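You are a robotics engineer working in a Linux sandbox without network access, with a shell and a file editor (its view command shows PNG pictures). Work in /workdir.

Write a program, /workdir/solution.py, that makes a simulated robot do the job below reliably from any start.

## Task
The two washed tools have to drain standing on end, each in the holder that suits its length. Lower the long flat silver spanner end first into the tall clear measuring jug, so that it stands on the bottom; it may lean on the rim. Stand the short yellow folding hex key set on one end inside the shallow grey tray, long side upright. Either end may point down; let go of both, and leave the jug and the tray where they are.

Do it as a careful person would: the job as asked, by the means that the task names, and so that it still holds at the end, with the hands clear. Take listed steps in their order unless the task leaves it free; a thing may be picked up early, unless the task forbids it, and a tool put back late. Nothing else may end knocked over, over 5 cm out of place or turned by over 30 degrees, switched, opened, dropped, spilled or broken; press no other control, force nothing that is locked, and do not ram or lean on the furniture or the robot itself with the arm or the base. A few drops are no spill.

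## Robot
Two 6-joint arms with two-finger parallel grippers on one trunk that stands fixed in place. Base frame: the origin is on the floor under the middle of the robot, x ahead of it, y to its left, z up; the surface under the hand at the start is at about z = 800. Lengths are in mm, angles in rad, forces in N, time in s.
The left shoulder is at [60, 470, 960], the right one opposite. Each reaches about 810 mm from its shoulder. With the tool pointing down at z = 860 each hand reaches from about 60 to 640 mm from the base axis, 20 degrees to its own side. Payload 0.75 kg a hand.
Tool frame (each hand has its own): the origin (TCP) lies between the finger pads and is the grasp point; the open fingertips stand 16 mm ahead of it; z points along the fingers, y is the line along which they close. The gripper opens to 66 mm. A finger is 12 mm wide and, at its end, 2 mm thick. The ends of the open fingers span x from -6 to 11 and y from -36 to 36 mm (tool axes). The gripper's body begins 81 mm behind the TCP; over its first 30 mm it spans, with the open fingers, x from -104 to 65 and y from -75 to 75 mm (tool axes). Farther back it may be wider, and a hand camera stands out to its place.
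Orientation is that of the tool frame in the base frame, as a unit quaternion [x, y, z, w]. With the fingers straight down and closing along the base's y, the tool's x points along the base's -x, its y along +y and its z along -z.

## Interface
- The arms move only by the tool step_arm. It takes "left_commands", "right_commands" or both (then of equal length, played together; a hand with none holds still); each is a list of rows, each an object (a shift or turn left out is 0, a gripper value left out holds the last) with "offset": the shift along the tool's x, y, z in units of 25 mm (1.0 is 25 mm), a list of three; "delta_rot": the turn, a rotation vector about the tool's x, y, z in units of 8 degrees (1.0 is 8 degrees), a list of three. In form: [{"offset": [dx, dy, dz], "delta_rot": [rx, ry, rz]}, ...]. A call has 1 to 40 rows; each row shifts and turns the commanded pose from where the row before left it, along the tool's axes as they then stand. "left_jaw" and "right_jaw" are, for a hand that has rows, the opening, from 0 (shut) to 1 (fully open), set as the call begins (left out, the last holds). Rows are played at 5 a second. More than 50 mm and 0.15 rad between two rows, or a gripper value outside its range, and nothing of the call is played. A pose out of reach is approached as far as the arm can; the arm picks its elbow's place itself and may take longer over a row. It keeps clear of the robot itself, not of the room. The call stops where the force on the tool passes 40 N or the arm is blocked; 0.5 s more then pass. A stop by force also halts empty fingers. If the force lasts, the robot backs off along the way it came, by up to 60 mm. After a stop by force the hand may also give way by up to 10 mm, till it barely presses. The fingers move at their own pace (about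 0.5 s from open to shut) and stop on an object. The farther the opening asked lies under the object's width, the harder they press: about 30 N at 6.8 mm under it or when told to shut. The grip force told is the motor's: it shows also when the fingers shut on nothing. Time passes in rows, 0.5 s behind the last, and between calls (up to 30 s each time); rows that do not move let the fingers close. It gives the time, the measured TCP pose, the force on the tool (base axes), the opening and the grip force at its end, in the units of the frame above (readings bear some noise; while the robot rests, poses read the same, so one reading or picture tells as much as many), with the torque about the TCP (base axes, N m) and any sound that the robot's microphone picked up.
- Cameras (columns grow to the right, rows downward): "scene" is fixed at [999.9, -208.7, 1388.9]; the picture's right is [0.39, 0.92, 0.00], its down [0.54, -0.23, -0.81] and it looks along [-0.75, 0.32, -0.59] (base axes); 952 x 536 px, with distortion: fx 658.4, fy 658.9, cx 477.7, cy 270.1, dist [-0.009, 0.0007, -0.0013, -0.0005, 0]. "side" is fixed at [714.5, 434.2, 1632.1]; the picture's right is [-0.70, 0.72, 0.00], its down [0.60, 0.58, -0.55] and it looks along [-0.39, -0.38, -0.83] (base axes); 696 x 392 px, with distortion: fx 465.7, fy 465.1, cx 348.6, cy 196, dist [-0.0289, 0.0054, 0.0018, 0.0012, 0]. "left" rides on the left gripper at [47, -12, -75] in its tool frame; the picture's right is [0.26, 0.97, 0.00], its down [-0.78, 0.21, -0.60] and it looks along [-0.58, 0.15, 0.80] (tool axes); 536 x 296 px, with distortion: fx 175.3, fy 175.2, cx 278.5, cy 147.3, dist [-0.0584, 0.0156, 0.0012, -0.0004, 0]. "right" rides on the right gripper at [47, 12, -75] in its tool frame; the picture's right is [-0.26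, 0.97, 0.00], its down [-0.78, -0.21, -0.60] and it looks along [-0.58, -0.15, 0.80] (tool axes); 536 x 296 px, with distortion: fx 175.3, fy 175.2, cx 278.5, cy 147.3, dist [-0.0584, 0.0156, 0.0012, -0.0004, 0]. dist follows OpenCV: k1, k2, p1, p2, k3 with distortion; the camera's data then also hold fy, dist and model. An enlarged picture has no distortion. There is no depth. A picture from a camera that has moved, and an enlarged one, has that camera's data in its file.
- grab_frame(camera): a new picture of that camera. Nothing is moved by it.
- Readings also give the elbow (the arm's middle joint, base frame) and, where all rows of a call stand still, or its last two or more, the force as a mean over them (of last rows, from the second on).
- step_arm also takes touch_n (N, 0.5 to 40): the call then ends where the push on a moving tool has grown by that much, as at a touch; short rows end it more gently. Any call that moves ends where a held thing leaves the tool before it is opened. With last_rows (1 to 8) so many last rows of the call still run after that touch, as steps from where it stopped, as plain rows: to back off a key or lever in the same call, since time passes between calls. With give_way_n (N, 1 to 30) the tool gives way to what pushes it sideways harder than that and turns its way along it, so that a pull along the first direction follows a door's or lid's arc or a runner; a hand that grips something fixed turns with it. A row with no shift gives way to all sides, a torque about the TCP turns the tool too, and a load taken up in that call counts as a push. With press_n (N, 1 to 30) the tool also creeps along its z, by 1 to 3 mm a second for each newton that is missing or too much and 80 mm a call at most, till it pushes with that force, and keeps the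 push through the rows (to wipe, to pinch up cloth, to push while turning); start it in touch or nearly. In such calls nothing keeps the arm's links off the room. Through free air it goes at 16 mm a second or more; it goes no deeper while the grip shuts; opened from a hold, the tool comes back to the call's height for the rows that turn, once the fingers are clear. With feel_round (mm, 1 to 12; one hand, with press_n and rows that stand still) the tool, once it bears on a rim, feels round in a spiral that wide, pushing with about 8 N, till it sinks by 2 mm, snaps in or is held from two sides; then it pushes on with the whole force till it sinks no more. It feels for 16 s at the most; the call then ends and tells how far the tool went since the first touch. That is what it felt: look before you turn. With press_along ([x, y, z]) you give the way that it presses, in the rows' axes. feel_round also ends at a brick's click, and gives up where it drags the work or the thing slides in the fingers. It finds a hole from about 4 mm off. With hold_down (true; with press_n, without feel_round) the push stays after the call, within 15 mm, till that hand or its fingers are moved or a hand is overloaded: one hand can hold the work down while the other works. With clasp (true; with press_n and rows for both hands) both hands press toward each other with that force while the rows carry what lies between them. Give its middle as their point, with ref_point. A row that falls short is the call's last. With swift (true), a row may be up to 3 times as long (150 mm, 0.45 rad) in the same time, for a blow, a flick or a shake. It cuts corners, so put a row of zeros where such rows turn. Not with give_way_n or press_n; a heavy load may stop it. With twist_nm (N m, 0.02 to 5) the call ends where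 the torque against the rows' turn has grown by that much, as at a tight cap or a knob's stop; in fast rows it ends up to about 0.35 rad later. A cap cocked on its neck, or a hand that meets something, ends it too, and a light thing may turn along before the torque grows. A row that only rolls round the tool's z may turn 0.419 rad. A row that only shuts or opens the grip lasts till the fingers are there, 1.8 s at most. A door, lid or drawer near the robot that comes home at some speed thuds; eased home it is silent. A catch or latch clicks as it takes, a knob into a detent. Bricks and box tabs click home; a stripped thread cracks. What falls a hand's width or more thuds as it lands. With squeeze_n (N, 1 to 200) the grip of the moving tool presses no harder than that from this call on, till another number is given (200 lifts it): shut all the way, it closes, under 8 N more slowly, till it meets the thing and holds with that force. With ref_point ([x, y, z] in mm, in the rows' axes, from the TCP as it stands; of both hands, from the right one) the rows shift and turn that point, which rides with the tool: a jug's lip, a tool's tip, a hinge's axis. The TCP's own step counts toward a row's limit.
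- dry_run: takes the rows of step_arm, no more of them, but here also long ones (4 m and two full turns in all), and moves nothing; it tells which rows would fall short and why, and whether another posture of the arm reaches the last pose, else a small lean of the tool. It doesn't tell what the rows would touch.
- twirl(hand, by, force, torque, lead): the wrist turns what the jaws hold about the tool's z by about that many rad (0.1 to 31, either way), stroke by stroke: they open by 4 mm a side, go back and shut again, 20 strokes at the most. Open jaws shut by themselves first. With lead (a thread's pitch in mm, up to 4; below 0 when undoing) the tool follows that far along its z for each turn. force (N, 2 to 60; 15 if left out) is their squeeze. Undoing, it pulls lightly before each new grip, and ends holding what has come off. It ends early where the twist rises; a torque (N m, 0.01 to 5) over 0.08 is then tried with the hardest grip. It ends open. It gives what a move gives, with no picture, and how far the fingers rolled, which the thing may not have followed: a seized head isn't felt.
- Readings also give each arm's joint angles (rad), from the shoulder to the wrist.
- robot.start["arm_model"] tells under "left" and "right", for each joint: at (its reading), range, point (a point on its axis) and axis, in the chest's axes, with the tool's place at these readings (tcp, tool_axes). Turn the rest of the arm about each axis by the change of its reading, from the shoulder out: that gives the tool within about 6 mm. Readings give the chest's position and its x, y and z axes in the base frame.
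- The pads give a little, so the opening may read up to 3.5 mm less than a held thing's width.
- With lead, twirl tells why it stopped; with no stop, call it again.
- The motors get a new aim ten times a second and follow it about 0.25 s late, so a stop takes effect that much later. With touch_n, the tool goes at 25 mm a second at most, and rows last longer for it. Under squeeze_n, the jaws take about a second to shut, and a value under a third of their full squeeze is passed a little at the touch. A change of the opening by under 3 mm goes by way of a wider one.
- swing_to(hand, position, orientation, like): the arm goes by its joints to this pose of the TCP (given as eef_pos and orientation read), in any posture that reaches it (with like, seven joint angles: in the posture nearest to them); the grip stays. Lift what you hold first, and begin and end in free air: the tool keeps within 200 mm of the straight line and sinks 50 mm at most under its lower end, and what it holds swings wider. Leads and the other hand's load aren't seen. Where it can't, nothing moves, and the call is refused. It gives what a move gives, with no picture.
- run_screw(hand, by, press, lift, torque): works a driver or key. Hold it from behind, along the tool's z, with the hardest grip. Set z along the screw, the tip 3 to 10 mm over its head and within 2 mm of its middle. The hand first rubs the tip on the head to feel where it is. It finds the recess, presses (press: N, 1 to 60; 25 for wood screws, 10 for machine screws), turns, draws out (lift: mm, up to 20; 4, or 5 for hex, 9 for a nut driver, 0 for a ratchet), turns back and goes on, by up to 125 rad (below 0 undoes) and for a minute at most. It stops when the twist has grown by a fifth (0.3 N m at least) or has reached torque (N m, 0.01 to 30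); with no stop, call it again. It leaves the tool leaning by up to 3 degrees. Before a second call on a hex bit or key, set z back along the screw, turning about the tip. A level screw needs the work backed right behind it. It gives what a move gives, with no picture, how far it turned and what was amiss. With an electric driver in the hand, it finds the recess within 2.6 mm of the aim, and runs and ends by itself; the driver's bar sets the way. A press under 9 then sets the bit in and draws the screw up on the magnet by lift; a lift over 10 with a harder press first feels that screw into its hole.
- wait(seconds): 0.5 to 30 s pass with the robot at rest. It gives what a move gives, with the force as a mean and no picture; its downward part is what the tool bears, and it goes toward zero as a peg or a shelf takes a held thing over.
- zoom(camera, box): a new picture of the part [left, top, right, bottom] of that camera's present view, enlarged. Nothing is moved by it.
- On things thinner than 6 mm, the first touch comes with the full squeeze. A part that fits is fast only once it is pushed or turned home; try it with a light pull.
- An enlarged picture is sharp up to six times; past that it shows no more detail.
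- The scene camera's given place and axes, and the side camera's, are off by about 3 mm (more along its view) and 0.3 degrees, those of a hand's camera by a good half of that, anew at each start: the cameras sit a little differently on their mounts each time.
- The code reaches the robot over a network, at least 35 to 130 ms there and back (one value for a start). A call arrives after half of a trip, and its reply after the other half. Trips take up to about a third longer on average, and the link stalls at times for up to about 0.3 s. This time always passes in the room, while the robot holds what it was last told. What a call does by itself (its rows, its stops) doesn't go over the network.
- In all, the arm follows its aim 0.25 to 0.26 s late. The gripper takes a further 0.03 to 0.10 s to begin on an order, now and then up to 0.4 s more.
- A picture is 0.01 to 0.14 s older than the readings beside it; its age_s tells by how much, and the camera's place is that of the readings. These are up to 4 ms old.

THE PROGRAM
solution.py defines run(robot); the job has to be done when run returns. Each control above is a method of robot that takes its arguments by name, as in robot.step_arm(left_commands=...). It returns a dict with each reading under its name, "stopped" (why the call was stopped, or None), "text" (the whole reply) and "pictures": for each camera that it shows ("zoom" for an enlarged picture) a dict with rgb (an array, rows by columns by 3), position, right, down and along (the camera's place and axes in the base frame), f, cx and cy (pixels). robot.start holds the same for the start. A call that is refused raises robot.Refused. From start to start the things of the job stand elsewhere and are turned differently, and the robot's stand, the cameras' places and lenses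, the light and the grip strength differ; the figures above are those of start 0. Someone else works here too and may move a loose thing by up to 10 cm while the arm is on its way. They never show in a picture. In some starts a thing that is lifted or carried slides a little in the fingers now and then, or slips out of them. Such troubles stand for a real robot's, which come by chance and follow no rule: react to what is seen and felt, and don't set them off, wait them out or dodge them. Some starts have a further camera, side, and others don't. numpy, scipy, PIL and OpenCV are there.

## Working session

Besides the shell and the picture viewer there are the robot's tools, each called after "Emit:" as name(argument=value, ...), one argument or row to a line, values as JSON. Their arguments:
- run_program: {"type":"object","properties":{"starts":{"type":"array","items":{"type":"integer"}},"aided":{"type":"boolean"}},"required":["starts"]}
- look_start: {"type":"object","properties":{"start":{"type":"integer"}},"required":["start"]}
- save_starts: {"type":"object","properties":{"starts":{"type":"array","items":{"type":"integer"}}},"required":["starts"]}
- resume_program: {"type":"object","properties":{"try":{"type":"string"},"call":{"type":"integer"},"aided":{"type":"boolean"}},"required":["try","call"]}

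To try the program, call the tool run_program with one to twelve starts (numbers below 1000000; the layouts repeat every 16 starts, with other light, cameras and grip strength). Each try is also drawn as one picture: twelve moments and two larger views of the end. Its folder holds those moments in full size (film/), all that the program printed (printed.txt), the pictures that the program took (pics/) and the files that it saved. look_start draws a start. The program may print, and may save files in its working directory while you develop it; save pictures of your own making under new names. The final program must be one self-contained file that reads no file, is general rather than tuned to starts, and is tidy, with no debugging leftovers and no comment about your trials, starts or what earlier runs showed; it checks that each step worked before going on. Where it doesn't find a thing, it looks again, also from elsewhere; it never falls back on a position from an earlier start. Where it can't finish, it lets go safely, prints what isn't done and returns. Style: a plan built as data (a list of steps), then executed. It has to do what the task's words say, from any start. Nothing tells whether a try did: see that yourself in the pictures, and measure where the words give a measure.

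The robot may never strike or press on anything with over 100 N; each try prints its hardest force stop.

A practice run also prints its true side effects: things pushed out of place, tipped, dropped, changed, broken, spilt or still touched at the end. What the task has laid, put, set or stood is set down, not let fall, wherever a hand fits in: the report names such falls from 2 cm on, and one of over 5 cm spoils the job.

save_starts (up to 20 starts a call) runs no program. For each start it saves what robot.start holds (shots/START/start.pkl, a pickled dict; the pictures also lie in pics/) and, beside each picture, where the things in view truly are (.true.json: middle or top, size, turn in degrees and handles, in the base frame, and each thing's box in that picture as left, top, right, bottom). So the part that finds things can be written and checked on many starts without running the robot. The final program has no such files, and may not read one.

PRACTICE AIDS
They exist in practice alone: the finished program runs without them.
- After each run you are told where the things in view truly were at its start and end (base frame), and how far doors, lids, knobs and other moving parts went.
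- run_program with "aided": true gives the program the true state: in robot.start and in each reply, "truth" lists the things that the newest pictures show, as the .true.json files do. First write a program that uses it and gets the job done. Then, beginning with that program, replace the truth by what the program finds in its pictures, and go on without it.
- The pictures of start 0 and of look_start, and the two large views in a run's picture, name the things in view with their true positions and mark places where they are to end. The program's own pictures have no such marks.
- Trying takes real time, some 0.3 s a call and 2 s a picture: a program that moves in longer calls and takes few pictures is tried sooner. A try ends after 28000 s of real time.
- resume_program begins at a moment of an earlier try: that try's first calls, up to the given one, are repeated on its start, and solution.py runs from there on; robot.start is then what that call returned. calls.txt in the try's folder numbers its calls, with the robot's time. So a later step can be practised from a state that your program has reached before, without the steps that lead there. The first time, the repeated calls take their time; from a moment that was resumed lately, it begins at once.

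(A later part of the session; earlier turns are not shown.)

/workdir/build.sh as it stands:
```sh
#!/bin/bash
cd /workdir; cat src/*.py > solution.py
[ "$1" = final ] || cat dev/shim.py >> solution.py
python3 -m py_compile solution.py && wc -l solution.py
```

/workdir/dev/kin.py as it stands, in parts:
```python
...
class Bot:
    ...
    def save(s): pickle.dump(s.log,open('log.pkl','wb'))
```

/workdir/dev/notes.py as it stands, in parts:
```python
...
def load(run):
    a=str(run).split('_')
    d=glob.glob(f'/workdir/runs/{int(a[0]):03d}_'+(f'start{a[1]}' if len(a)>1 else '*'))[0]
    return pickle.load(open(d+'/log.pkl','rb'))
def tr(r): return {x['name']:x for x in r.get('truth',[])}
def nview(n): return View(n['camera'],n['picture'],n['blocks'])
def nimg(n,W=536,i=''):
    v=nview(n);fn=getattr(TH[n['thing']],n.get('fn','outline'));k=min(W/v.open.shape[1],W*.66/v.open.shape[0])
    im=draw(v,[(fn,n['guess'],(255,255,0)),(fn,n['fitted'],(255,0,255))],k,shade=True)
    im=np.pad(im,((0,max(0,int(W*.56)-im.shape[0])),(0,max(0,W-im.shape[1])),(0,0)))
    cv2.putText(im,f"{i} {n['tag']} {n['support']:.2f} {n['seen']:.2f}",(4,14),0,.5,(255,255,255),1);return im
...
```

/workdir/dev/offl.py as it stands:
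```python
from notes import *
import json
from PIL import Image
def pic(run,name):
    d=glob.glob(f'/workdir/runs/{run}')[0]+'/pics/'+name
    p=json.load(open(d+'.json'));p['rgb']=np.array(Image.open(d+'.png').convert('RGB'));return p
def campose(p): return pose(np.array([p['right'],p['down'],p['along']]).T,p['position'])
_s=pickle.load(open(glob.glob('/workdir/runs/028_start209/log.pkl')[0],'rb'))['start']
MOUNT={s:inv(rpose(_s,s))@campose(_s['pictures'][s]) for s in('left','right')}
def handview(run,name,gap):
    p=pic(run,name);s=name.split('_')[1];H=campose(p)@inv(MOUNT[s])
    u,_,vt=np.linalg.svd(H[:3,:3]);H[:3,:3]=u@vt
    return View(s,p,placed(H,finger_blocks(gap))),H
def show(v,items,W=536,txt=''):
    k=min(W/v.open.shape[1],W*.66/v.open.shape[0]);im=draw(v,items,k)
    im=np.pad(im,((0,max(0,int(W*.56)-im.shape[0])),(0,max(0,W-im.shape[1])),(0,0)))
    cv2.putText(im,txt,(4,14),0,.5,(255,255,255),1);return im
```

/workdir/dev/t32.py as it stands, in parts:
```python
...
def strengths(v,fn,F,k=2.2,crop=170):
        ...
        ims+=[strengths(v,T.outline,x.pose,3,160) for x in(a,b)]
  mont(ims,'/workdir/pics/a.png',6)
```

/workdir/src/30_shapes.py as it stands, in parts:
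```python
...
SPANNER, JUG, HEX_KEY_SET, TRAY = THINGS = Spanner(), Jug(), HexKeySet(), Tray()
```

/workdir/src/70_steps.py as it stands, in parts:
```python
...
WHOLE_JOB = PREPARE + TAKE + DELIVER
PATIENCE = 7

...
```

Emit:
run_program(
  starts=[130,131,132,133,134,135,136,137,138,145],
  aided=true,
)

```text
start 130: the program ran to its end; ended at 140 s after 81 calls; force stops 0; side effects: none; picture: runs/032_start130/film.png
truly, at the start (base frame, mm): spanner middle [362.0, -323.0, 805.0], turned -140.0 degrees; jug top [362.0, -59.0, 804.0], turned -19.0 degrees; hex key set middle [303.0, 308.0, 814.0], turned 84.0 degrees; clip tray top [307.0, 165.0, 804.0], turned -102.0 degrees; measuring jug middle [376.0, -64.0, 872.0], turned -19.0 degrees; hose clips tray middle [307.0, 165.0, 822.0], turned -102.0 degrees; loose bypass pump outlet elbow middle [503.0, 271.0, 851.0], turned to 0.0 degrees (shut 0.0, open -90.0); test front clamp lever middle [545.0, 0.0, 851.0], turned to 42.0 degrees (shut 0.0, open 42.0); bypass pump middle [565.0, 355.0, 847.0], turned -90.0 degrees; test front clamp arm middle [587.0, 0.0, 845.0], turned to 80.0 degrees (shut 0.0, open 80.0); loose bypass pump inlet elbow middle [627.0, 271.0, 851.0], turned to 0.0 degrees (shut 0.0, open -90.0)
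truly, at the end (base frame, mm): spanner middle [371.0, -17.0, 915.0], turned 82.0 degrees; jug top [361.0, -59.0, 804.0], turned -20.0 degrees; hex key set middle [312.0, 163.0, 856.0], turned -34.0 degrees; clip tray top [307.0, 165.0, 804.0], turned -102.0 degrees; hose clips tray middle [307.0, 165.0, 822.0], turned -102.0 degrees; measuring jug middle [375.0, -64.0, 872.0], turned -20.0 degrees
truly, parts that move: loose bypass pump outlet elbow turns from 0 (shut) to -90 (open) degrees: 0 at the start, 0 to 0 on the way, 0 at the end; test front clamp lever turns from 0 (shut) to 42 (open) degrees: 42 at the start, 42 to 42 on the way, 42 at the end; test front clamp arm turns from 0 (shut) to 80 (open) degrees: 80 at the start, 80 to 80 on the way, 80 at the end; loose bypass pump inlet elbow turns from 0 (shut) to -90 (open) degrees: 0 at the start, 0 to 0 on the way, 0 at the end; loose switch pump outlet elbow turns from 0 (shut) to -90 (open) degrees: 0 at the start, 0 to 0 on the way, 0 at the end; loose switch pump inlet elbow turns from 0 (shut) to -90 (open) degrees: 0 at the start, 0 to 0 on the way, 0 at the end; test rear clamp arm turns from 0 (shut) to 80 (open) degrees: 80 at the start, 80 to 80 on the way, 80 at the end; test rear clamp lever turns from 0 (shut) to 42 (open) degrees: 42 at the start, 42 to 42 on the way, 42 at the end
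call 29 spanner, lower into holder: stopped in row 10 (right hand): the held thing left the tool; the commanded pose is now the measured one
Done: stand the spanner in the jug.
Done: stand the hex key set in the tray.

start 131: the program ran to its end; ended at 166 s after 99 calls; force stops 0; side effects: none; picture: runs/032_start131/film.png
truly, at the start (base frame, mm): spanner middle [349.0, -171.0, 805.0], turned 3.0 degrees; jug top [396.0, -32.0, 804.0], turned -178.0 degrees; hex key set middle [494.0, 260.0, 814.0], turned 0.0 degrees; clip tray top [492.0, 136.0, 804.0], turned -93.0 degrees; measuring jug middle [381.0, -32.0, 872.0], turned -178.0 degrees; test front clamp lever middle [595.0, 50.0, 851.0], turned to 42.0 degrees (shut 0.0, open 42.0); hose clips tray middle [492.0, 136.0, 822.0], turned -93.0 degrees; loose bypass pump outlet elbow middle [553.0, 321.0, 851.0], turned to 0.0 degrees (shut 0.0, open -90.0); pressure switch pump middle [614.0, -341.0, 847.0], turned -90.0 degrees; test front clamp arm middle [637.0, 50.0, 845.0], turned to 80.0 degrees (shut 0.0, open 80.0); loose switch pump outlet elbow middle [553.0, -414.0, 851.0], turned to 0.0 degrees (shut 0.0, open -90.0); long brass hose barb middle [546.0, -443.0, 851.0], turned 90.0 degrees; red pump lead middle [689.0, -253.0, 806.0]; black pump lead middle [692.0, -247.0, 806.0]
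truly, at the end (base frame, mm): spanner middle [407.0, -16.0, 899.0], turned -122.0 degrees; jug top [395.0, -33.0, 804.0], turned -178.0 degrees; hex key set middle [497.0, 132.0, 856.0], turned 125.0 degrees; clip tray top [492.0, 136.0, 804.0], turned -93.0 degrees
truly, parts that move: test front clamp lever turns from 0 (shut) to 42 (open) degrees: 42 at the start, 42 to 42 on the way, 42 at the end; loose bypass pump outlet elbow turns from 0 (shut) to -90 (open) degrees: 0 at the start, 0 to 0 on the way, 0 at the end; test front clamp arm turns from 0 (shut) to 80 (open) degrees: 80 at the start, 80 to 80 on the way, 80 at the end; loose switch pump outlet elbow turns from 0 (shut) to -90 (open) degrees: 0 at the start, 0 to 0 on the way, 0 at the end; loose switch pump inlet elbow turns from 0 (shut) to -90 (open) degrees: 0 at the start, 0 to 0 on the way, 0 at the end; test rear clamp arm turns from 0 (shut) to 80 (open) degrees: 80 at the start, 80 to 80 on the way, 80 at the end; test rear clamp lever turns from 0 (shut) to 42 (open) degrees: 42 at the start, 42 to 42 on the way, 42 at the end; loose bypass pump inlet elbow turns from 0 (shut) to -90 (open) degrees: 0 at the start, 0 to 0 on the way, 0 at the end
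call 10 spanner, reach for tool: the spanner seems to have been moved
Done: stand the spanner in the jug.
Done: stand the hex key set in the tray.

start 132: the program ran to its end; ended at 177 s after 112 calls; force stops 0; side effects: none; picture: runs/032_start132/film.png
truly, at the start (base frame, mm): spanner middle [374.0, -237.0, 805.0], turned -21.0 degrees; jug top [547.0, -64.0, 804.0], turned 152.0 degrees; hex key set middle [358.0, 322.0, 814.0], turned 51.0 degrees; clip tray top [475.0, 143.0, 804.0], turned 85.0 degrees; hose clips tray middle [475.0, 143.0, 822.0], turned 85.0 degrees; loose bypass pump outlet elbow middle [553.0, 321.0, 851.0], turned to 0.0 degrees (shut 0.0, open -90.0); test front clamp lever middle [595.0, 50.0, 851.0], turned to 42.0 degrees (shut 0.0, open 42.0); measuring jug middle [534.0, -57.0, 872.0], turned 152.0 degrees; test front clamp arm middle [637.0, 50.0, 845.0], turned to 80.0 degrees (shut 0.0, open 80.0); bypass pump middle [615.0, 405.0, 847.0], turned -90.0 degrees; loose bypass pump inlet elbow middle [677.0, 321.0, 851.0], turned to 0.0 degrees (shut 0.0, open -90.0)
truly, at the end (base frame, mm): spanner middle [569.0, -63.0, 900.0], turned 21.0 degrees; jug top [546.0, -64.0, 804.0], turned 151.0 degrees; hex key set middle [480.0, 140.0, 856.0], turned 151.0 degrees; clip tray top [475.0, 143.0, 804.0], turned 85.0 degrees
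truly, parts that move: loose bypass pump outlet elbow turns from 0 (shut) to -90 (open) degrees: 0 at the start, 0 to 0 on the way, 0 at the end; test front clamp lever turns from 0 (shut) to 42 (open) degrees: 42 at the start, 42 to 42 on the way, 42 at the end; test front clamp arm turns from 0 (shut) to 80 (open) degrees: 80 at the start, 80 to 80 on the way, 80 at the end; loose bypass pump inlet elbow turns from 0 (shut) to -90 (open) degrees: 0 at the start, 0 to 0 on the way, 0 at the end; loose switch pump outlet elbow turns from 0 (shut) to -90 (open) degrees: 0 at the start, 0 to 0 on the way, 0 at the end; loose switch pump inlet elbow turns from 0 (shut) to -90 (open) degrees: 0 at the start, 0 to 0 on the way, 0 at the end; test rear clamp arm turns from 0 (shut) to 80 (open) degrees: 80 at the start, 80 to 80 on the way, 80 at the end; test rear clamp lever turns from 0 (shut) to 42 (open) degrees: 42 at the start, 42 to 42 on the way, 42 at the end
call 63 hex key set, carry to holder: stopped in row 17 (left hand): the held thing left the tool; the commanded pose is now the measured one
Done: stand the spanner in the jug.
Done: stand the hex key set in the tray.

start 133: the program ran to its end; ended at 151 s after 97 calls; force stops 0; side effects: none; picture: runs/032_start133/film.png
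truly, at the start (base frame, mm): spanner middle [338.0, -180.0, 805.0], turned 107.0 degrees; jug top [490.0, 160.0, 804.0], turned 61.0 degrees; hex key set middle [398.0, 349.0, 814.0], turned -95.0 degrees; clip tray top [331.0, 197.0, 804.0], turned 179.0 degrees; measuring jug middle [497.0, 173.0, 872.0], turned 61.0 degrees; hose clips tray middle [331.0, 197.0, 822.0], turned 179.0 degrees; loose bypass pump outlet elbow middle [553.0, 371.0, 851.0], turned to 0.0 degrees (shut 0.0, open -90.0); test front clamp lever middle [595.0, 100.0, 851.0], turned to 42.0 degrees (shut 0.0, open 42.0); test front clamp arm middle [637.0, 100.0, 845.0], turned to 80.0 degrees (shut 0.0, open 80.0); bypass pump middle [615.0, 455.0, 847.0], turned -90.0 degrees; loose bypass pump inlet elbow middle [677.0, 371.0, 851.0], turned to 0.0 degrees (shut 0.0, open -90.0); pressure switch pump middle [614.0, -291.0, 847.0], turned -90.0 degrees; black pump lead middle [692.0, -197.0, 806.0]; red pump lead middle [689.0, -203.0, 806.0]; loose switch pump outlet elbow middle [553.0, -364.0, 851.0], turned to 0.0 degrees (shut 0.0, open -90.0); loose bypass pump connector middle [723.0, 408.0, 807.0], turned -86.0 degrees
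truly, at the end (base frame, mm): spanner middle [509.0, 162.0, 900.0], turned 0.0 degrees; jug top [488.0, 160.0, 804.0], turned 61.0 degrees; hex key set middle [333.0, 197.0, 856.0], turned -71.0 degrees; clip tray top [331.0, 197.0, 804.0], turned 179.0 degrees; hose clips tray middle [331.0, 197.0, 822.0], turned 179.0 degrees
truly, parts that move: loose bypass pump outlet elbow turns from 0 (shut) to -90 (open) degrees: 0 at the start, 0 to 0 on the way, 0 at the end; test front clamp lever turns from 0 (shut) to 42 (open) degrees: 42 at the start, 42 to 42 on the way, 42 at the end; test front clamp arm turns from 0 (shut) to 80 (open) degrees: 80 at the start, 80 to 80 on the way, 80 at the end; loose bypass pump inlet elbow turns from 0 (shut) to -90 (open) degrees: 0 at the start, 0 to 0 on the way, 0 at the end; loose switch pump outlet elbow turns from 0 (shut) to -90 (open) degrees: 0 at the start, 0 to 0 on the way, 0 at the end; loose switch pump inlet elbow turns from 0 (shut) to -90 (open) degrees: 0 at the start, 0 to 0 on the way, 0 at the end; test rear clamp arm turns from 0 (shut) to 80 (open) degrees: 80 at the start, 80 to 80 on the way, 80 at the end; test rear clamp lever turns from 0 (shut) to 42 (open) degrees: 42 at the start, 42 to 42 on the way, 42 at the end
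call 10 spanner, reach for tool: the spanner seems to have been moved
Done: stand the spanner in the jug.
Done: stand the hex key set in the tray.

start 134: the program ran to its end; ended at 295 s after 167 calls; force stops 0; side effects: none; picture: runs/032_start134/film.png
truly, at the start (base frame, mm): spanner middle [494.0, -114.0, 805.0], turned 2.0 degrees; jug top [415.0, 43.0, 804.0], turned 156.0 degrees; hex key set middle [288.0, 297.0, 814.0], turned 78.0 degrees; clip tray top [553.0, 249.0, 804.0], turned -146.0 degrees; measuring jug middle [402.0, 49.0, 872.0], turned 156.0 degrees; loose bypass pump outlet elbow middle [553.0, 371.0, 851.0], turned to 0.0 degrees (shut 0.0, open -90.0); hose clips tray middle [553.0, 249.0, 822.0], turned -146.0 degrees; test front clamp lever middle [595.0, 100.0, 851.0], turned to 42.0 degrees (shut 0.0, open 42.0); bypass pump middle [615.0, 455.0, 847.0], turned -90.0 degrees; loose bypass pump inlet elbow middle [677.0, 371.0, 851.0], turned to 0.0 degrees (shut 0.0, open -90.0); test front clamp arm middle [637.0, 100.0, 845.0], turned to 80.0 degrees (shut 0.0, open 80.0); pressure switch pump middle [614.0, -291.0, 847.0], turned -90.0 degrees; loose switch pump outlet elbow middle [553.0, -364.0, 851.0], turned to 0.0 degrees (shut 0.0, open -90.0); red pump lead middle [689.0, -203.0, 806.0]; black pump lead middle [692.0, -197.0, 806.0]; loose bypass pump connector middle [723.0, 408.0, 807.0], turned -86.0 degrees
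truly, at the end (base frame, mm): spanner middle [436.0, 46.0, 899.0], turned -150.0 degrees; jug top [415.0, 43.0, 804.0], turned 156.0 degrees; hex key set middle [554.0, 251.0, 856.0], turned 72.0 degrees; clip tray top [553.0, 249.0, 804.0], turned -146.0 degrees
truly, parts that move: loose bypass pump outlet elbow turns from 0 (shut) to -90 (open) degrees: 0 at the start, 0 to 0 on the way, 0 at the end; test front clamp lever turns from 0 (shut) to 42 (open) degrees: 42 at the start, 42 to 42 on the way, 42 at the end; loose bypass pump inlet elbow turns from 0 (shut) to -90 (open) degrees: 0 at the start, 0 to 0 on the way, 0 at the end; test front clamp arm turns from 0 (shut) to 80 (open) degrees: 80 at the start, 80 to 80 on the way, 80 at the end; loose switch pump outlet elbow turns from 0 (shut) to -90 (open) degrees: 0 at the start, 0 to 0 on the way, 0 at the end; loose switch pump inlet elbow turns from 0 (shut) to -90 (open) degrees: 0 at the start, 0 to 0 on the way, 0 at the end; test rear clamp arm turns from 0 (shut) to 80 (open) degrees: 80 at the start, 80 to 80 on the way, 80 at the end; test rear clamp lever turns from 0 (shut) to 42 (open) degrees: 42 at the start, 42 to 42 on the way, 42 at the end
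call 62 hex key set, lift tool: the hex key set is slipping in the fingers
call 85 hex key set, straddle tool: the hand's camera does not show the hex key set
call 105 hex key set, lift tool: stopped in row 7 (left hand): the held thing left the tool; the commanded pose is now the measured one
call 123 hex key set, straddle tool: the hand's camera does not show the hex key set
Done: stand the spanner in the jug.
Done: stand the hex key set in the tray.

start 135: the program ran to its end; ended at 129 s after 85 calls; force stops 0; side effects: none; picture: runs/032_start135/film.png
truly, at the start (base frame, mm): spanner middle [326.0, -226.0, 805.0], turned 35.0 degrees; jug top [478.0, -19.0, 804.0], turned 156.0 degrees; hex key set middle [433.0, 368.0, 814.0], turned 165.0 degrees; clip tray top [525.0, 170.0, 804.0], turned 71.0 degrees; measuring jug middle [465.0, -13.0, 872.0], turned 156.0 degrees; hose clips tray middle [525.0, 170.0, 822.0], turned 71.0 degrees; loose bypass pump outlet elbow middle [553.0, 321.0, 851.0], turned to 0.0 degrees (shut 0.0, open -90.0); test front clamp lever middle [595.0, 50.0, 851.0], turned to 42.0 degrees (shut 0.0, open 42.0); bypass pump middle [615.0, 405.0, 847.0], turned -90.0 degrees; test front clamp arm middle [637.0, 50.0, 845.0], turned to 80.0 degrees (shut 0.0, open 80.0); loose bypass pump inlet elbow middle [677.0, 321.0, 851.0], turned to 0.0 degrees (shut 0.0, open -90.0); loose bypass pump connector middle [723.0, 358.0, 807.0], turned -86.0 degrees
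truly, at the end (base frame, mm): spanner middle [478.0, 4.0, 899.0], turned -108.0 degrees; jug top [476.0, -17.0, 804.0], turned 160.0 degrees; hex key set middle [526.0, 163.0, 856.0], turned -97.0 degrees; clip tray top [525.0, 170.0, 804.0], turned 71.0 degrees
truly, parts that move: loose bypass pump outlet elbow turns from 0 (shut) to -90 (open) degrees: 0 at the start, 0 to 0 on the way, 0 at the end; test front clamp lever turns from 0 (shut) to 42 (open) degrees: 42 at the start, 42 to 42 on the way, 42 at the end; test front clamp arm turns from 0 (shut) to 80 (open) degrees: 80 at the start, 80 to 80 on the way, 80 at the end; loose bypass pump inlet elbow turns from 0 (shut) to -90 (open) degrees: 0 at the start, 0 to 0 on the way, 0 at the end; loose switch pump outlet elbow turns from 0 (shut) to -90 (open) degrees: 0 at the start, 0 to 0 on the way, 0 at the end; test rear clamp arm turns from 0 (shut) to 80 (open) degrees: 80 at the start, 80 to 80 on the way, 80 at the end; test rear clamp lever turns from 0 (shut) to 42 (open) degrees: 42 at the start, 42 to 42 on the way, 42 at the end
Done: stand the spanner in the jug.
Done: stand the hex key set in the tray.

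start 136: the program ran to its end; ended at 167 s after 96 calls; force stops 0; side effects: none; picture: runs/032_start136/film.png
truly, at the start (base frame, mm): spanner middle [403.0, -245.0, 805.0], turned 125.0 degrees; jug top [456.0, -7.0, 804.0], turned -11.0 degrees; hex key set middle [377.0, 261.0, 814.0], turned -164.0 degrees; clip tray top [380.0, 150.0, 804.0], turned -90.0 degrees; hose clips tray middle [380.0, 150.0, 822.0], turned -90.0 degrees; measuring jug middle [470.0, -10.0, 872.0], turned -11.0 degrees; loose bypass pump outlet elbow middle [503.0, 321.0, 851.0], turned to 0.0 degrees (shut 0.0, open -90.0); test front clamp lever middle [545.0, 50.0, 851.0], turned to 42.0 degrees (shut 0.0, open 42.0); test front clamp arm middle [587.0, 50.0, 845.0], turned to 80.0 degrees (shut 0.0, open 80.0); loose bypass pump inlet elbow middle [627.0, 321.0, 851.0], turned to 0.0 degrees (shut 0.0, open -90.0); bypass pump middle [565.0, 405.0, 847.0], turned -90.0 degrees; pressure switch pump middle [564.0, -341.0, 847.0], turned -90.0 degrees; loose switch pump outlet elbow middle [503.0, -414.0, 851.0], turned to 0.0 degrees (shut 0.0, open -90.0)
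truly, at the end (base frame, mm): spanner middle [464.0, 9.0, 900.0], turned 65.0 degrees; jug top [455.0, -10.0, 804.0], turned -11.0 degrees; hex key set middle [405.0, 145.0, 856.0], turned 161.0 degrees; clip tray top [380.0, 150.0, 804.0], turned -90.0 degrees; hose clips tray middle [380.0, 150.0, 822.0], turned -90.0 degrees
truly, parts that move: loose bypass pump outlet elbow turns from 0 (shut) to -90 (open) degrees: 0 at the start, 0 to 0 on the way, 0 at the end; test front clamp lever turns from 0 (shut) to 42 (open) degrees: 42 at the start, 42 to 42 on the way, 42 at the end; test front clamp arm turns from 0 (shut) to 80 (open) degrees: 80 at the start, 80 to 80 on the way, 80 at the end; loose bypass pump inlet elbow turns from 0 (shut) to -90 (open) degrees: 0 at the start, 0 to 0 on the way, 0 at the end; loose switch pump outlet elbow turns from 0 (shut) to -90 (open) degrees: 0 at the start, 0 to 0 on the way, 0 at the end; loose switch pump inlet elbow turns from 0 (shut) to -90 (open) degrees: 0 at the start, 0 to 0 on the way, 0 at the end; test rear clamp arm turns from 0 (shut) to 80 (open) degrees: 80 at the start, 80 to 80 on the way, 80 at the end; test rear clamp lever turns from 0 (shut) to 42 (open) degrees: 42 at the start, 42 to 42 on the way, 42 at the end
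call 51 hex key set, reach for tool: the hex key set seems to have been moved
Done: stand the spanner in the jug.
Done: stand the hex key set in the tray.

start 137: the program ran to its end; ended at 160 s after 96 calls; force stops 0; side effects: none; picture: runs/032_start137/film.png
truly, at the start (base frame, mm): spanner middle [376.0, -183.0, 805.0], turned 60.0 degrees; jug top [316.0, 9.0, 804.0], turned 2.0 degrees; hex key set middle [287.0, 370.0, 814.0], turned 73.0 degrees; clip tray top [494.0, 228.0, 804.0], turned 87.0 degrees; measuring jug middle [331.0, 9.0, 872.0], turned 2.0 degrees; loose bypass pump outlet elbow middle [503.0, 371.0, 851.0], turned to 0.0 degrees (shut 0.0, open -90.0); test front clamp lever middle [545.0, 100.0, 851.0], turned to 42.0 degrees (shut 0.0, open 42.0); hose clips tray middle [494.0, 228.0, 822.0], turned 87.0 degrees; bypass pump middle [565.0, 455.0, 847.0], turned -90.0 degrees; test front clamp arm middle [587.0, 100.0, 845.0], turned to 80.0 degrees (shut 0.0, open 80.0); loose bypass pump inlet elbow middle [627.0, 371.0, 851.0], turned to 0.0 degrees (shut 0.0, open -90.0); pressure switch pump middle [564.0, -291.0, 847.0], turned -90.0 degrees; loose bypass pump connector middle [673.0, 408.0, 807.0], turned -86.0 degrees; black pump lead middle [642.0, -197.0, 806.0]; red pump lead middle [639.0, -203.0, 806.0]; red pump lead middle [639.0, 532.0, 806.0]
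truly, at the end (base frame, mm): spanner middle [318.0, 28.0, 899.0], turned -90.0 degrees; jug top [316.0, 8.0, 804.0], turned 2.0 degrees; hex key set middle [493.0, 229.0, 856.0], turned 133.0 degrees; clip tray top [494.0, 228.0, 804.0], turned 87.0 degrees; loose bypass pump outlet elbow middle [503.0, 371.0, 851.0], turned to 0.0 degrees (shut 0.0, open -90.0); bypass pump middle [565.0, 455.0, 847.0], turned -90.0 degrees; red pump lead middle [327.0, 721.0, 806.0]; black pump lead middle [333.0, 725.0, 806.0]; bay five pump connector middle [440.0, 699.0, 807.0], turned -13.0 degrees; loose bypass pump inlet elbow middle [627.0, 371.0, 851.0], turned to 0.0 degrees (shut 0.0, open -90.0); measuring jug middle [330.0, 8.0, 872.0], turned 2.0 degrees; hose clips tray middle [494.0, 228.0, 822.0], turned 87.0 degrees; red pump lead middle [639.0, 532.0, 806.0]; black pump lead middle [642.0, 538.0, 806.0]
truly, parts that move: loose bypass pump outlet elbow turns from 0 (shut) to -90 (open) degrees: 0 at the start, 0 to 0 on the way, 0 at the end; test front clamp lever turns from 0 (shut) to 42 (open) degrees: 42 at the start, 42 to 42 on the way, 42 at the end; test front clamp arm turns from 0 (shut) to 80 (open) degrees: 80 at the start, 80 to 80 on the way, 80 at the end; loose bypass pump inlet elbow turns from 0 (shut) to -90 (open) degrees: 0 at the start, 0 to 0 on the way, 0 at the end; loose switch pump outlet elbow turns from 0 (shut) to -90 (open) degrees: 0 at the start, 0 to 0 on the way, 0 at the end; loose switch pump inlet elbow turns from 0 (shut) to -90 (open) degrees: 0 at the start, 0 to 0 on the way, 0 at the end; bay five front clamp lever turns from 0 (shut) to 42 (open) degrees: -0 at the start, -0 to -0 on the way, -0 at the end; bay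 five rear clamp arm turns from 0 (shut) to 80 (open) degrees: 0 at the start, 0 to 0 on the way, 0 at the end
call 49 hex key set, reach for tool: the hex key set seems to have been moved
Done: stand the spanner in the jug.
Done: stand the hex key set in the tray.

start 138: the program ran to its end; ended at 197 s after 121 calls; force stops 0; side effects: none; picture: runs/032_start138/film.png
truly, at the start (base frame, mm): spanner middle [392.0, -195.0, 805.0], turned -10.0 degrees; jug top [561.0, -51.0, 804.0], turned 77.0 degrees; hex key set middle [464.0, 355.0, 814.0], turned 6.0 degrees; clip tray top [589.0, 161.0, 804.0], turned 126.0 degrees; measuring jug middle [564.0, -37.0, 872.0], turned 77.0 degrees; loose bypass pump outlet elbow middle [603.0, 321.0, 851.0], turned to 0.0 degrees (shut 0.0, open -90.0); hose clips tray middle [589.0, 161.0, 822.0], turned 126.0 degrees; test front clamp lever middle [645.0, 50.0, 851.0], turned to 42.0 degrees (shut 0.0, open 42.0)
truly, at the end (base frame, mm): spanner middle [577.0, -45.0, 900.0], turned 14.0 degrees; jug top [557.0, -52.0, 804.0], turned 77.0 degrees; hex key set middle [594.0, 159.0, 856.0], turned 131.0 degrees; clip tray top [589.0, 161.0, 804.0], turned 126.0 degrees
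truly, parts that move: loose bypass pump outlet elbow turns from 0 (shut) to -90 (open) degrees: 0 at the start, 0 to 0 on the way, 0 at the end; test front clamp lever turns from 0 (shut) to 42 (open) degrees: 42 at the start, 42 to 42 on the way, 42 at the end; loose switch pump outlet elbow turns from 0 (shut) to -90 (open) degrees: 0 at the start, 0 to 0 on the way, 0 at the end; test front clamp arm turns from 0 (shut) to 80 (open) degrees: 80 at the start, 80 to 80 on the way, 80 at the end; test rear clamp arm turns from 0 (shut) to 80 (open) degrees: 80 at the start, 80 to 80 on the way, 80 at the end; test rear clamp lever turns from 0 (shut) to 42 (open) degrees: 42 at the start, 42 to 42 on the way, 42 at the end; loose bypass pump inlet elbow turns from 0 (shut) to -90 (open) degrees: 0 at the start, 0 to 0 on the way, 0 at the end
call 13 spanner, straddle tool: the spanner seems to have been moved
call 76 hex key set, carry to holder: stopped in row 10 (left hand): the held thing left the tool; the commanded pose is now the measured one
Done: stand the spanner in the jug.
Done: stand the hex key set in the tray.

start 145: the program ran to its end; ended at 164 s after 96 calls; force stops 0; side effects: none; picture: runs/032_start145/film.png
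truly, at the start (base frame, mm): spanner middle [416.0, -227.0, 805.0], turned -2.0 degrees; jug top [396.0, -20.0, 804.0], turned -177.0 degrees; hex key set middle [356.0, 390.0, 814.0], turned -62.0 degrees; clip tray top [315.0, 220.0, 804.0], turned 172.0 degrees; measuring jug middle [381.0, -21.0, 872.0], turned -177.0 degrees; loose bypass pump outlet elbow middle [553.0, 321.0, 851.0], turned to 0.0 degrees (shut 0.0, open -90.0); test front clamp lever middle [595.0, 50.0, 851.0], turned to 42.0 degrees (shut 0.0, open 42.0); hose clips tray middle [315.0, 220.0, 822.0], turned 172.0 degrees; bypass pump middle [615.0, 405.0, 847.0], turned -90.0 degrees; test front clamp arm middle [637.0, 50.0, 845.0], turned to 80.0 degrees (shut 0.0, open 80.0); loose bypass pump inlet elbow middle [677.0, 321.0, 851.0], turned to 0.0 degrees (shut 0.0, open -90.0); pressure switch pump middle [614.0, -341.0, 847.0], turned -90.0 degrees; loose switch pump outlet elbow middle [553.0, -414.0, 851.0], turned to 0.0 degrees (shut 0.0, open -90.0); black pump lead middle [692.0, -247.0, 806.0]; red pump lead middle [689.0, -253.0, 806.0]; bay five pump connector middle [490.0, 649.0, 807.0], turned -13.0 degrees
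truly, at the end (base frame, mm): spanner middle [403.0, -1.0, 899.0], turned -95.0 degrees; jug top [396.0, -21.0, 804.0], turned -177.0 degrees; hex key set middle [321.0, 218.0, 856.0], turned 164.0 degrees; clip tray top [315.0, 220.0, 804.0], turned 172.0 degrees; hose clips tray middle [315.0, 220.0, 822.0], turned 172.0 degrees
truly, parts that move: loose bypass pump outlet elbow turns from 0 (shut) to -90 (open) degrees: 0 at the start, 0 to 0 on the way, 0 at the end; test front clamp lever turns from 0 (shut) to 42 (open) degrees: 42 at the start, 42 to 42 on the way, 42 at the end; test front clamp arm turns from 0 (shut) to 80 (open) degrees: 80 at the start, 80 to 80 on the way, 80 at the end; loose bypass pump inlet elbow turns from 0 (shut) to -90 (open) degrees: 0 at the start, 0 to 0 on the way, 0 at the end; loose switch pump outlet elbow turns from 0 (shut) to -90 (open) degrees: 0 at the start, 0 to 0 on the way, 0 at the end; loose switch pump inlet elbow turns from 0 (shut) to -90 (open) degrees: 0 at the start, 0 to 0 on the way, 0 at the end; test rear clamp arm turns from 0 (shut) to 80 (open) degrees: 80 at the start, 80 to 80 on the way, 80 at the end; test rear clamp lever turns from 0 (shut) to 42 (open) degrees: 42 at the start, 42 to 42 on the way, 42 at the end
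call 51 hex key set, reach for tool: the hex key set seems to have been moved
Done: stand the spanner in the jug.
Done: stand the hex key set in the tray.
```

```bash
cd /workdir/dev; python3 ev.py 32_130 22 40 | grep -E "==|true|stopped| r " | cut -c1-130; python3 - <<'E'
from t32 import *
L=load('32_130');print([tr(r)['spanner'] for n,k,r in L['log'] if 'spanner' in tr(r)][-1])
z=[n for n in L['notes'] if n['tag']=='spa:check_standing'];ims=[cv2.resize(nimg(z[-1],560),None,fx=1,fy=1)[:320]]
L=load('32_134')
for i,n in enumerate(L['notes']):
    if n['tag'] in('hex:straddle_tool','hex:lift_tool') and n['support']<.68:
        im=strengths(nview(n),HEX_KEY_SET.outline,n['fitted'],2,160);cv2.putText(im,f"{i} {n['tag'][4:9]} {n['support']:.2f}",(4,14),0,.5,(255,255,255),1);ims.append(im)
Image.fromarray(np.concatenate([np.pad(i,((0,320-len(i)),(0,0),(0,0))) for i in ims[:5]],1)).save('/workdir/pics/a.png')
E
```

```text
== spa:carry_to_holder  right 
22 t48 r 33r [ 365  -44 1128] F[1 0 5] g19.3 
   22 true span[ 368  -27 1092  111   85]
== spa:hover_over_holder  right 
27 t50 r 3r [ 366  -50 1113] F[-10 -11 -10] g19.3 
   27 true span[ 365  -40 1075   76   72]
== spa:lower_into_holder  right stopped in row 10 (right hand): the held thing left the tool
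29 t53 r 10r [ 366  -48 1026] F[-4 -4 -8] g0.0 stopped in row 10 (right hand): the held thing lef
   29 true span[372 -17 915  81  90]
== spa:back_off  right 
31 t57 r 1r [ 365  -46 1027] F[2 2 3] g36.0 
32 t59 r 9r [ 354  -84 1096] F[11 12  2] g36.0 
33 t61 r 1r [ 352  -85 1095] F[-4 -3 -4] g66.1 
== spa:check_standing  right 
34 t69 r 35r [  58 -216 1090] F[ 0 12  6] g66.1 
39 t78 r 14r [ 318 -105 1064] F[-10 -13  -7] g66.1 
{'name': 'spanner', 'centre': [371.0, -17.0, 915.0], 'size': [225.0, 41.0, 12.0], 'yaw': 82.0, 'tilt': 90, 'foot_top_z': [801.0, 1030.0], 'handles': [[371.0, -18.0, 916.0]]}
```

View /workdir/pics/a.png

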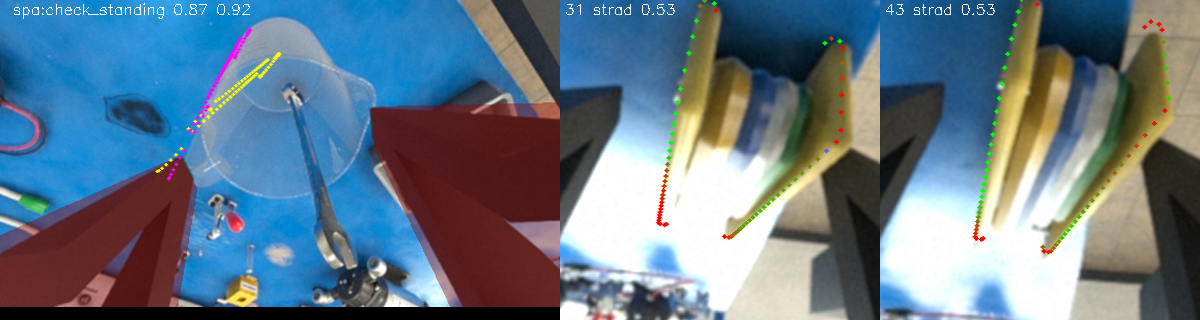

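```bash
cd /workdir; sed -i 's/^PATIENCE = 7/PATIENCE = 10/' src/70_steps.py; ./build.sh final; python3 /tmp/unused.py | grep -v __init__; grep -n -i -E "pickle|open\(|truth|_NO_SIDE|start [0-9]|trial[^s]" solution.py; cp solution.py dev/final_v2.py; md5sum solution.py
```

```text
1522 solution.py
arg is_legible eye
132
90c8afc50ce6ebb61724987ca6aeecd3  solution.py
```

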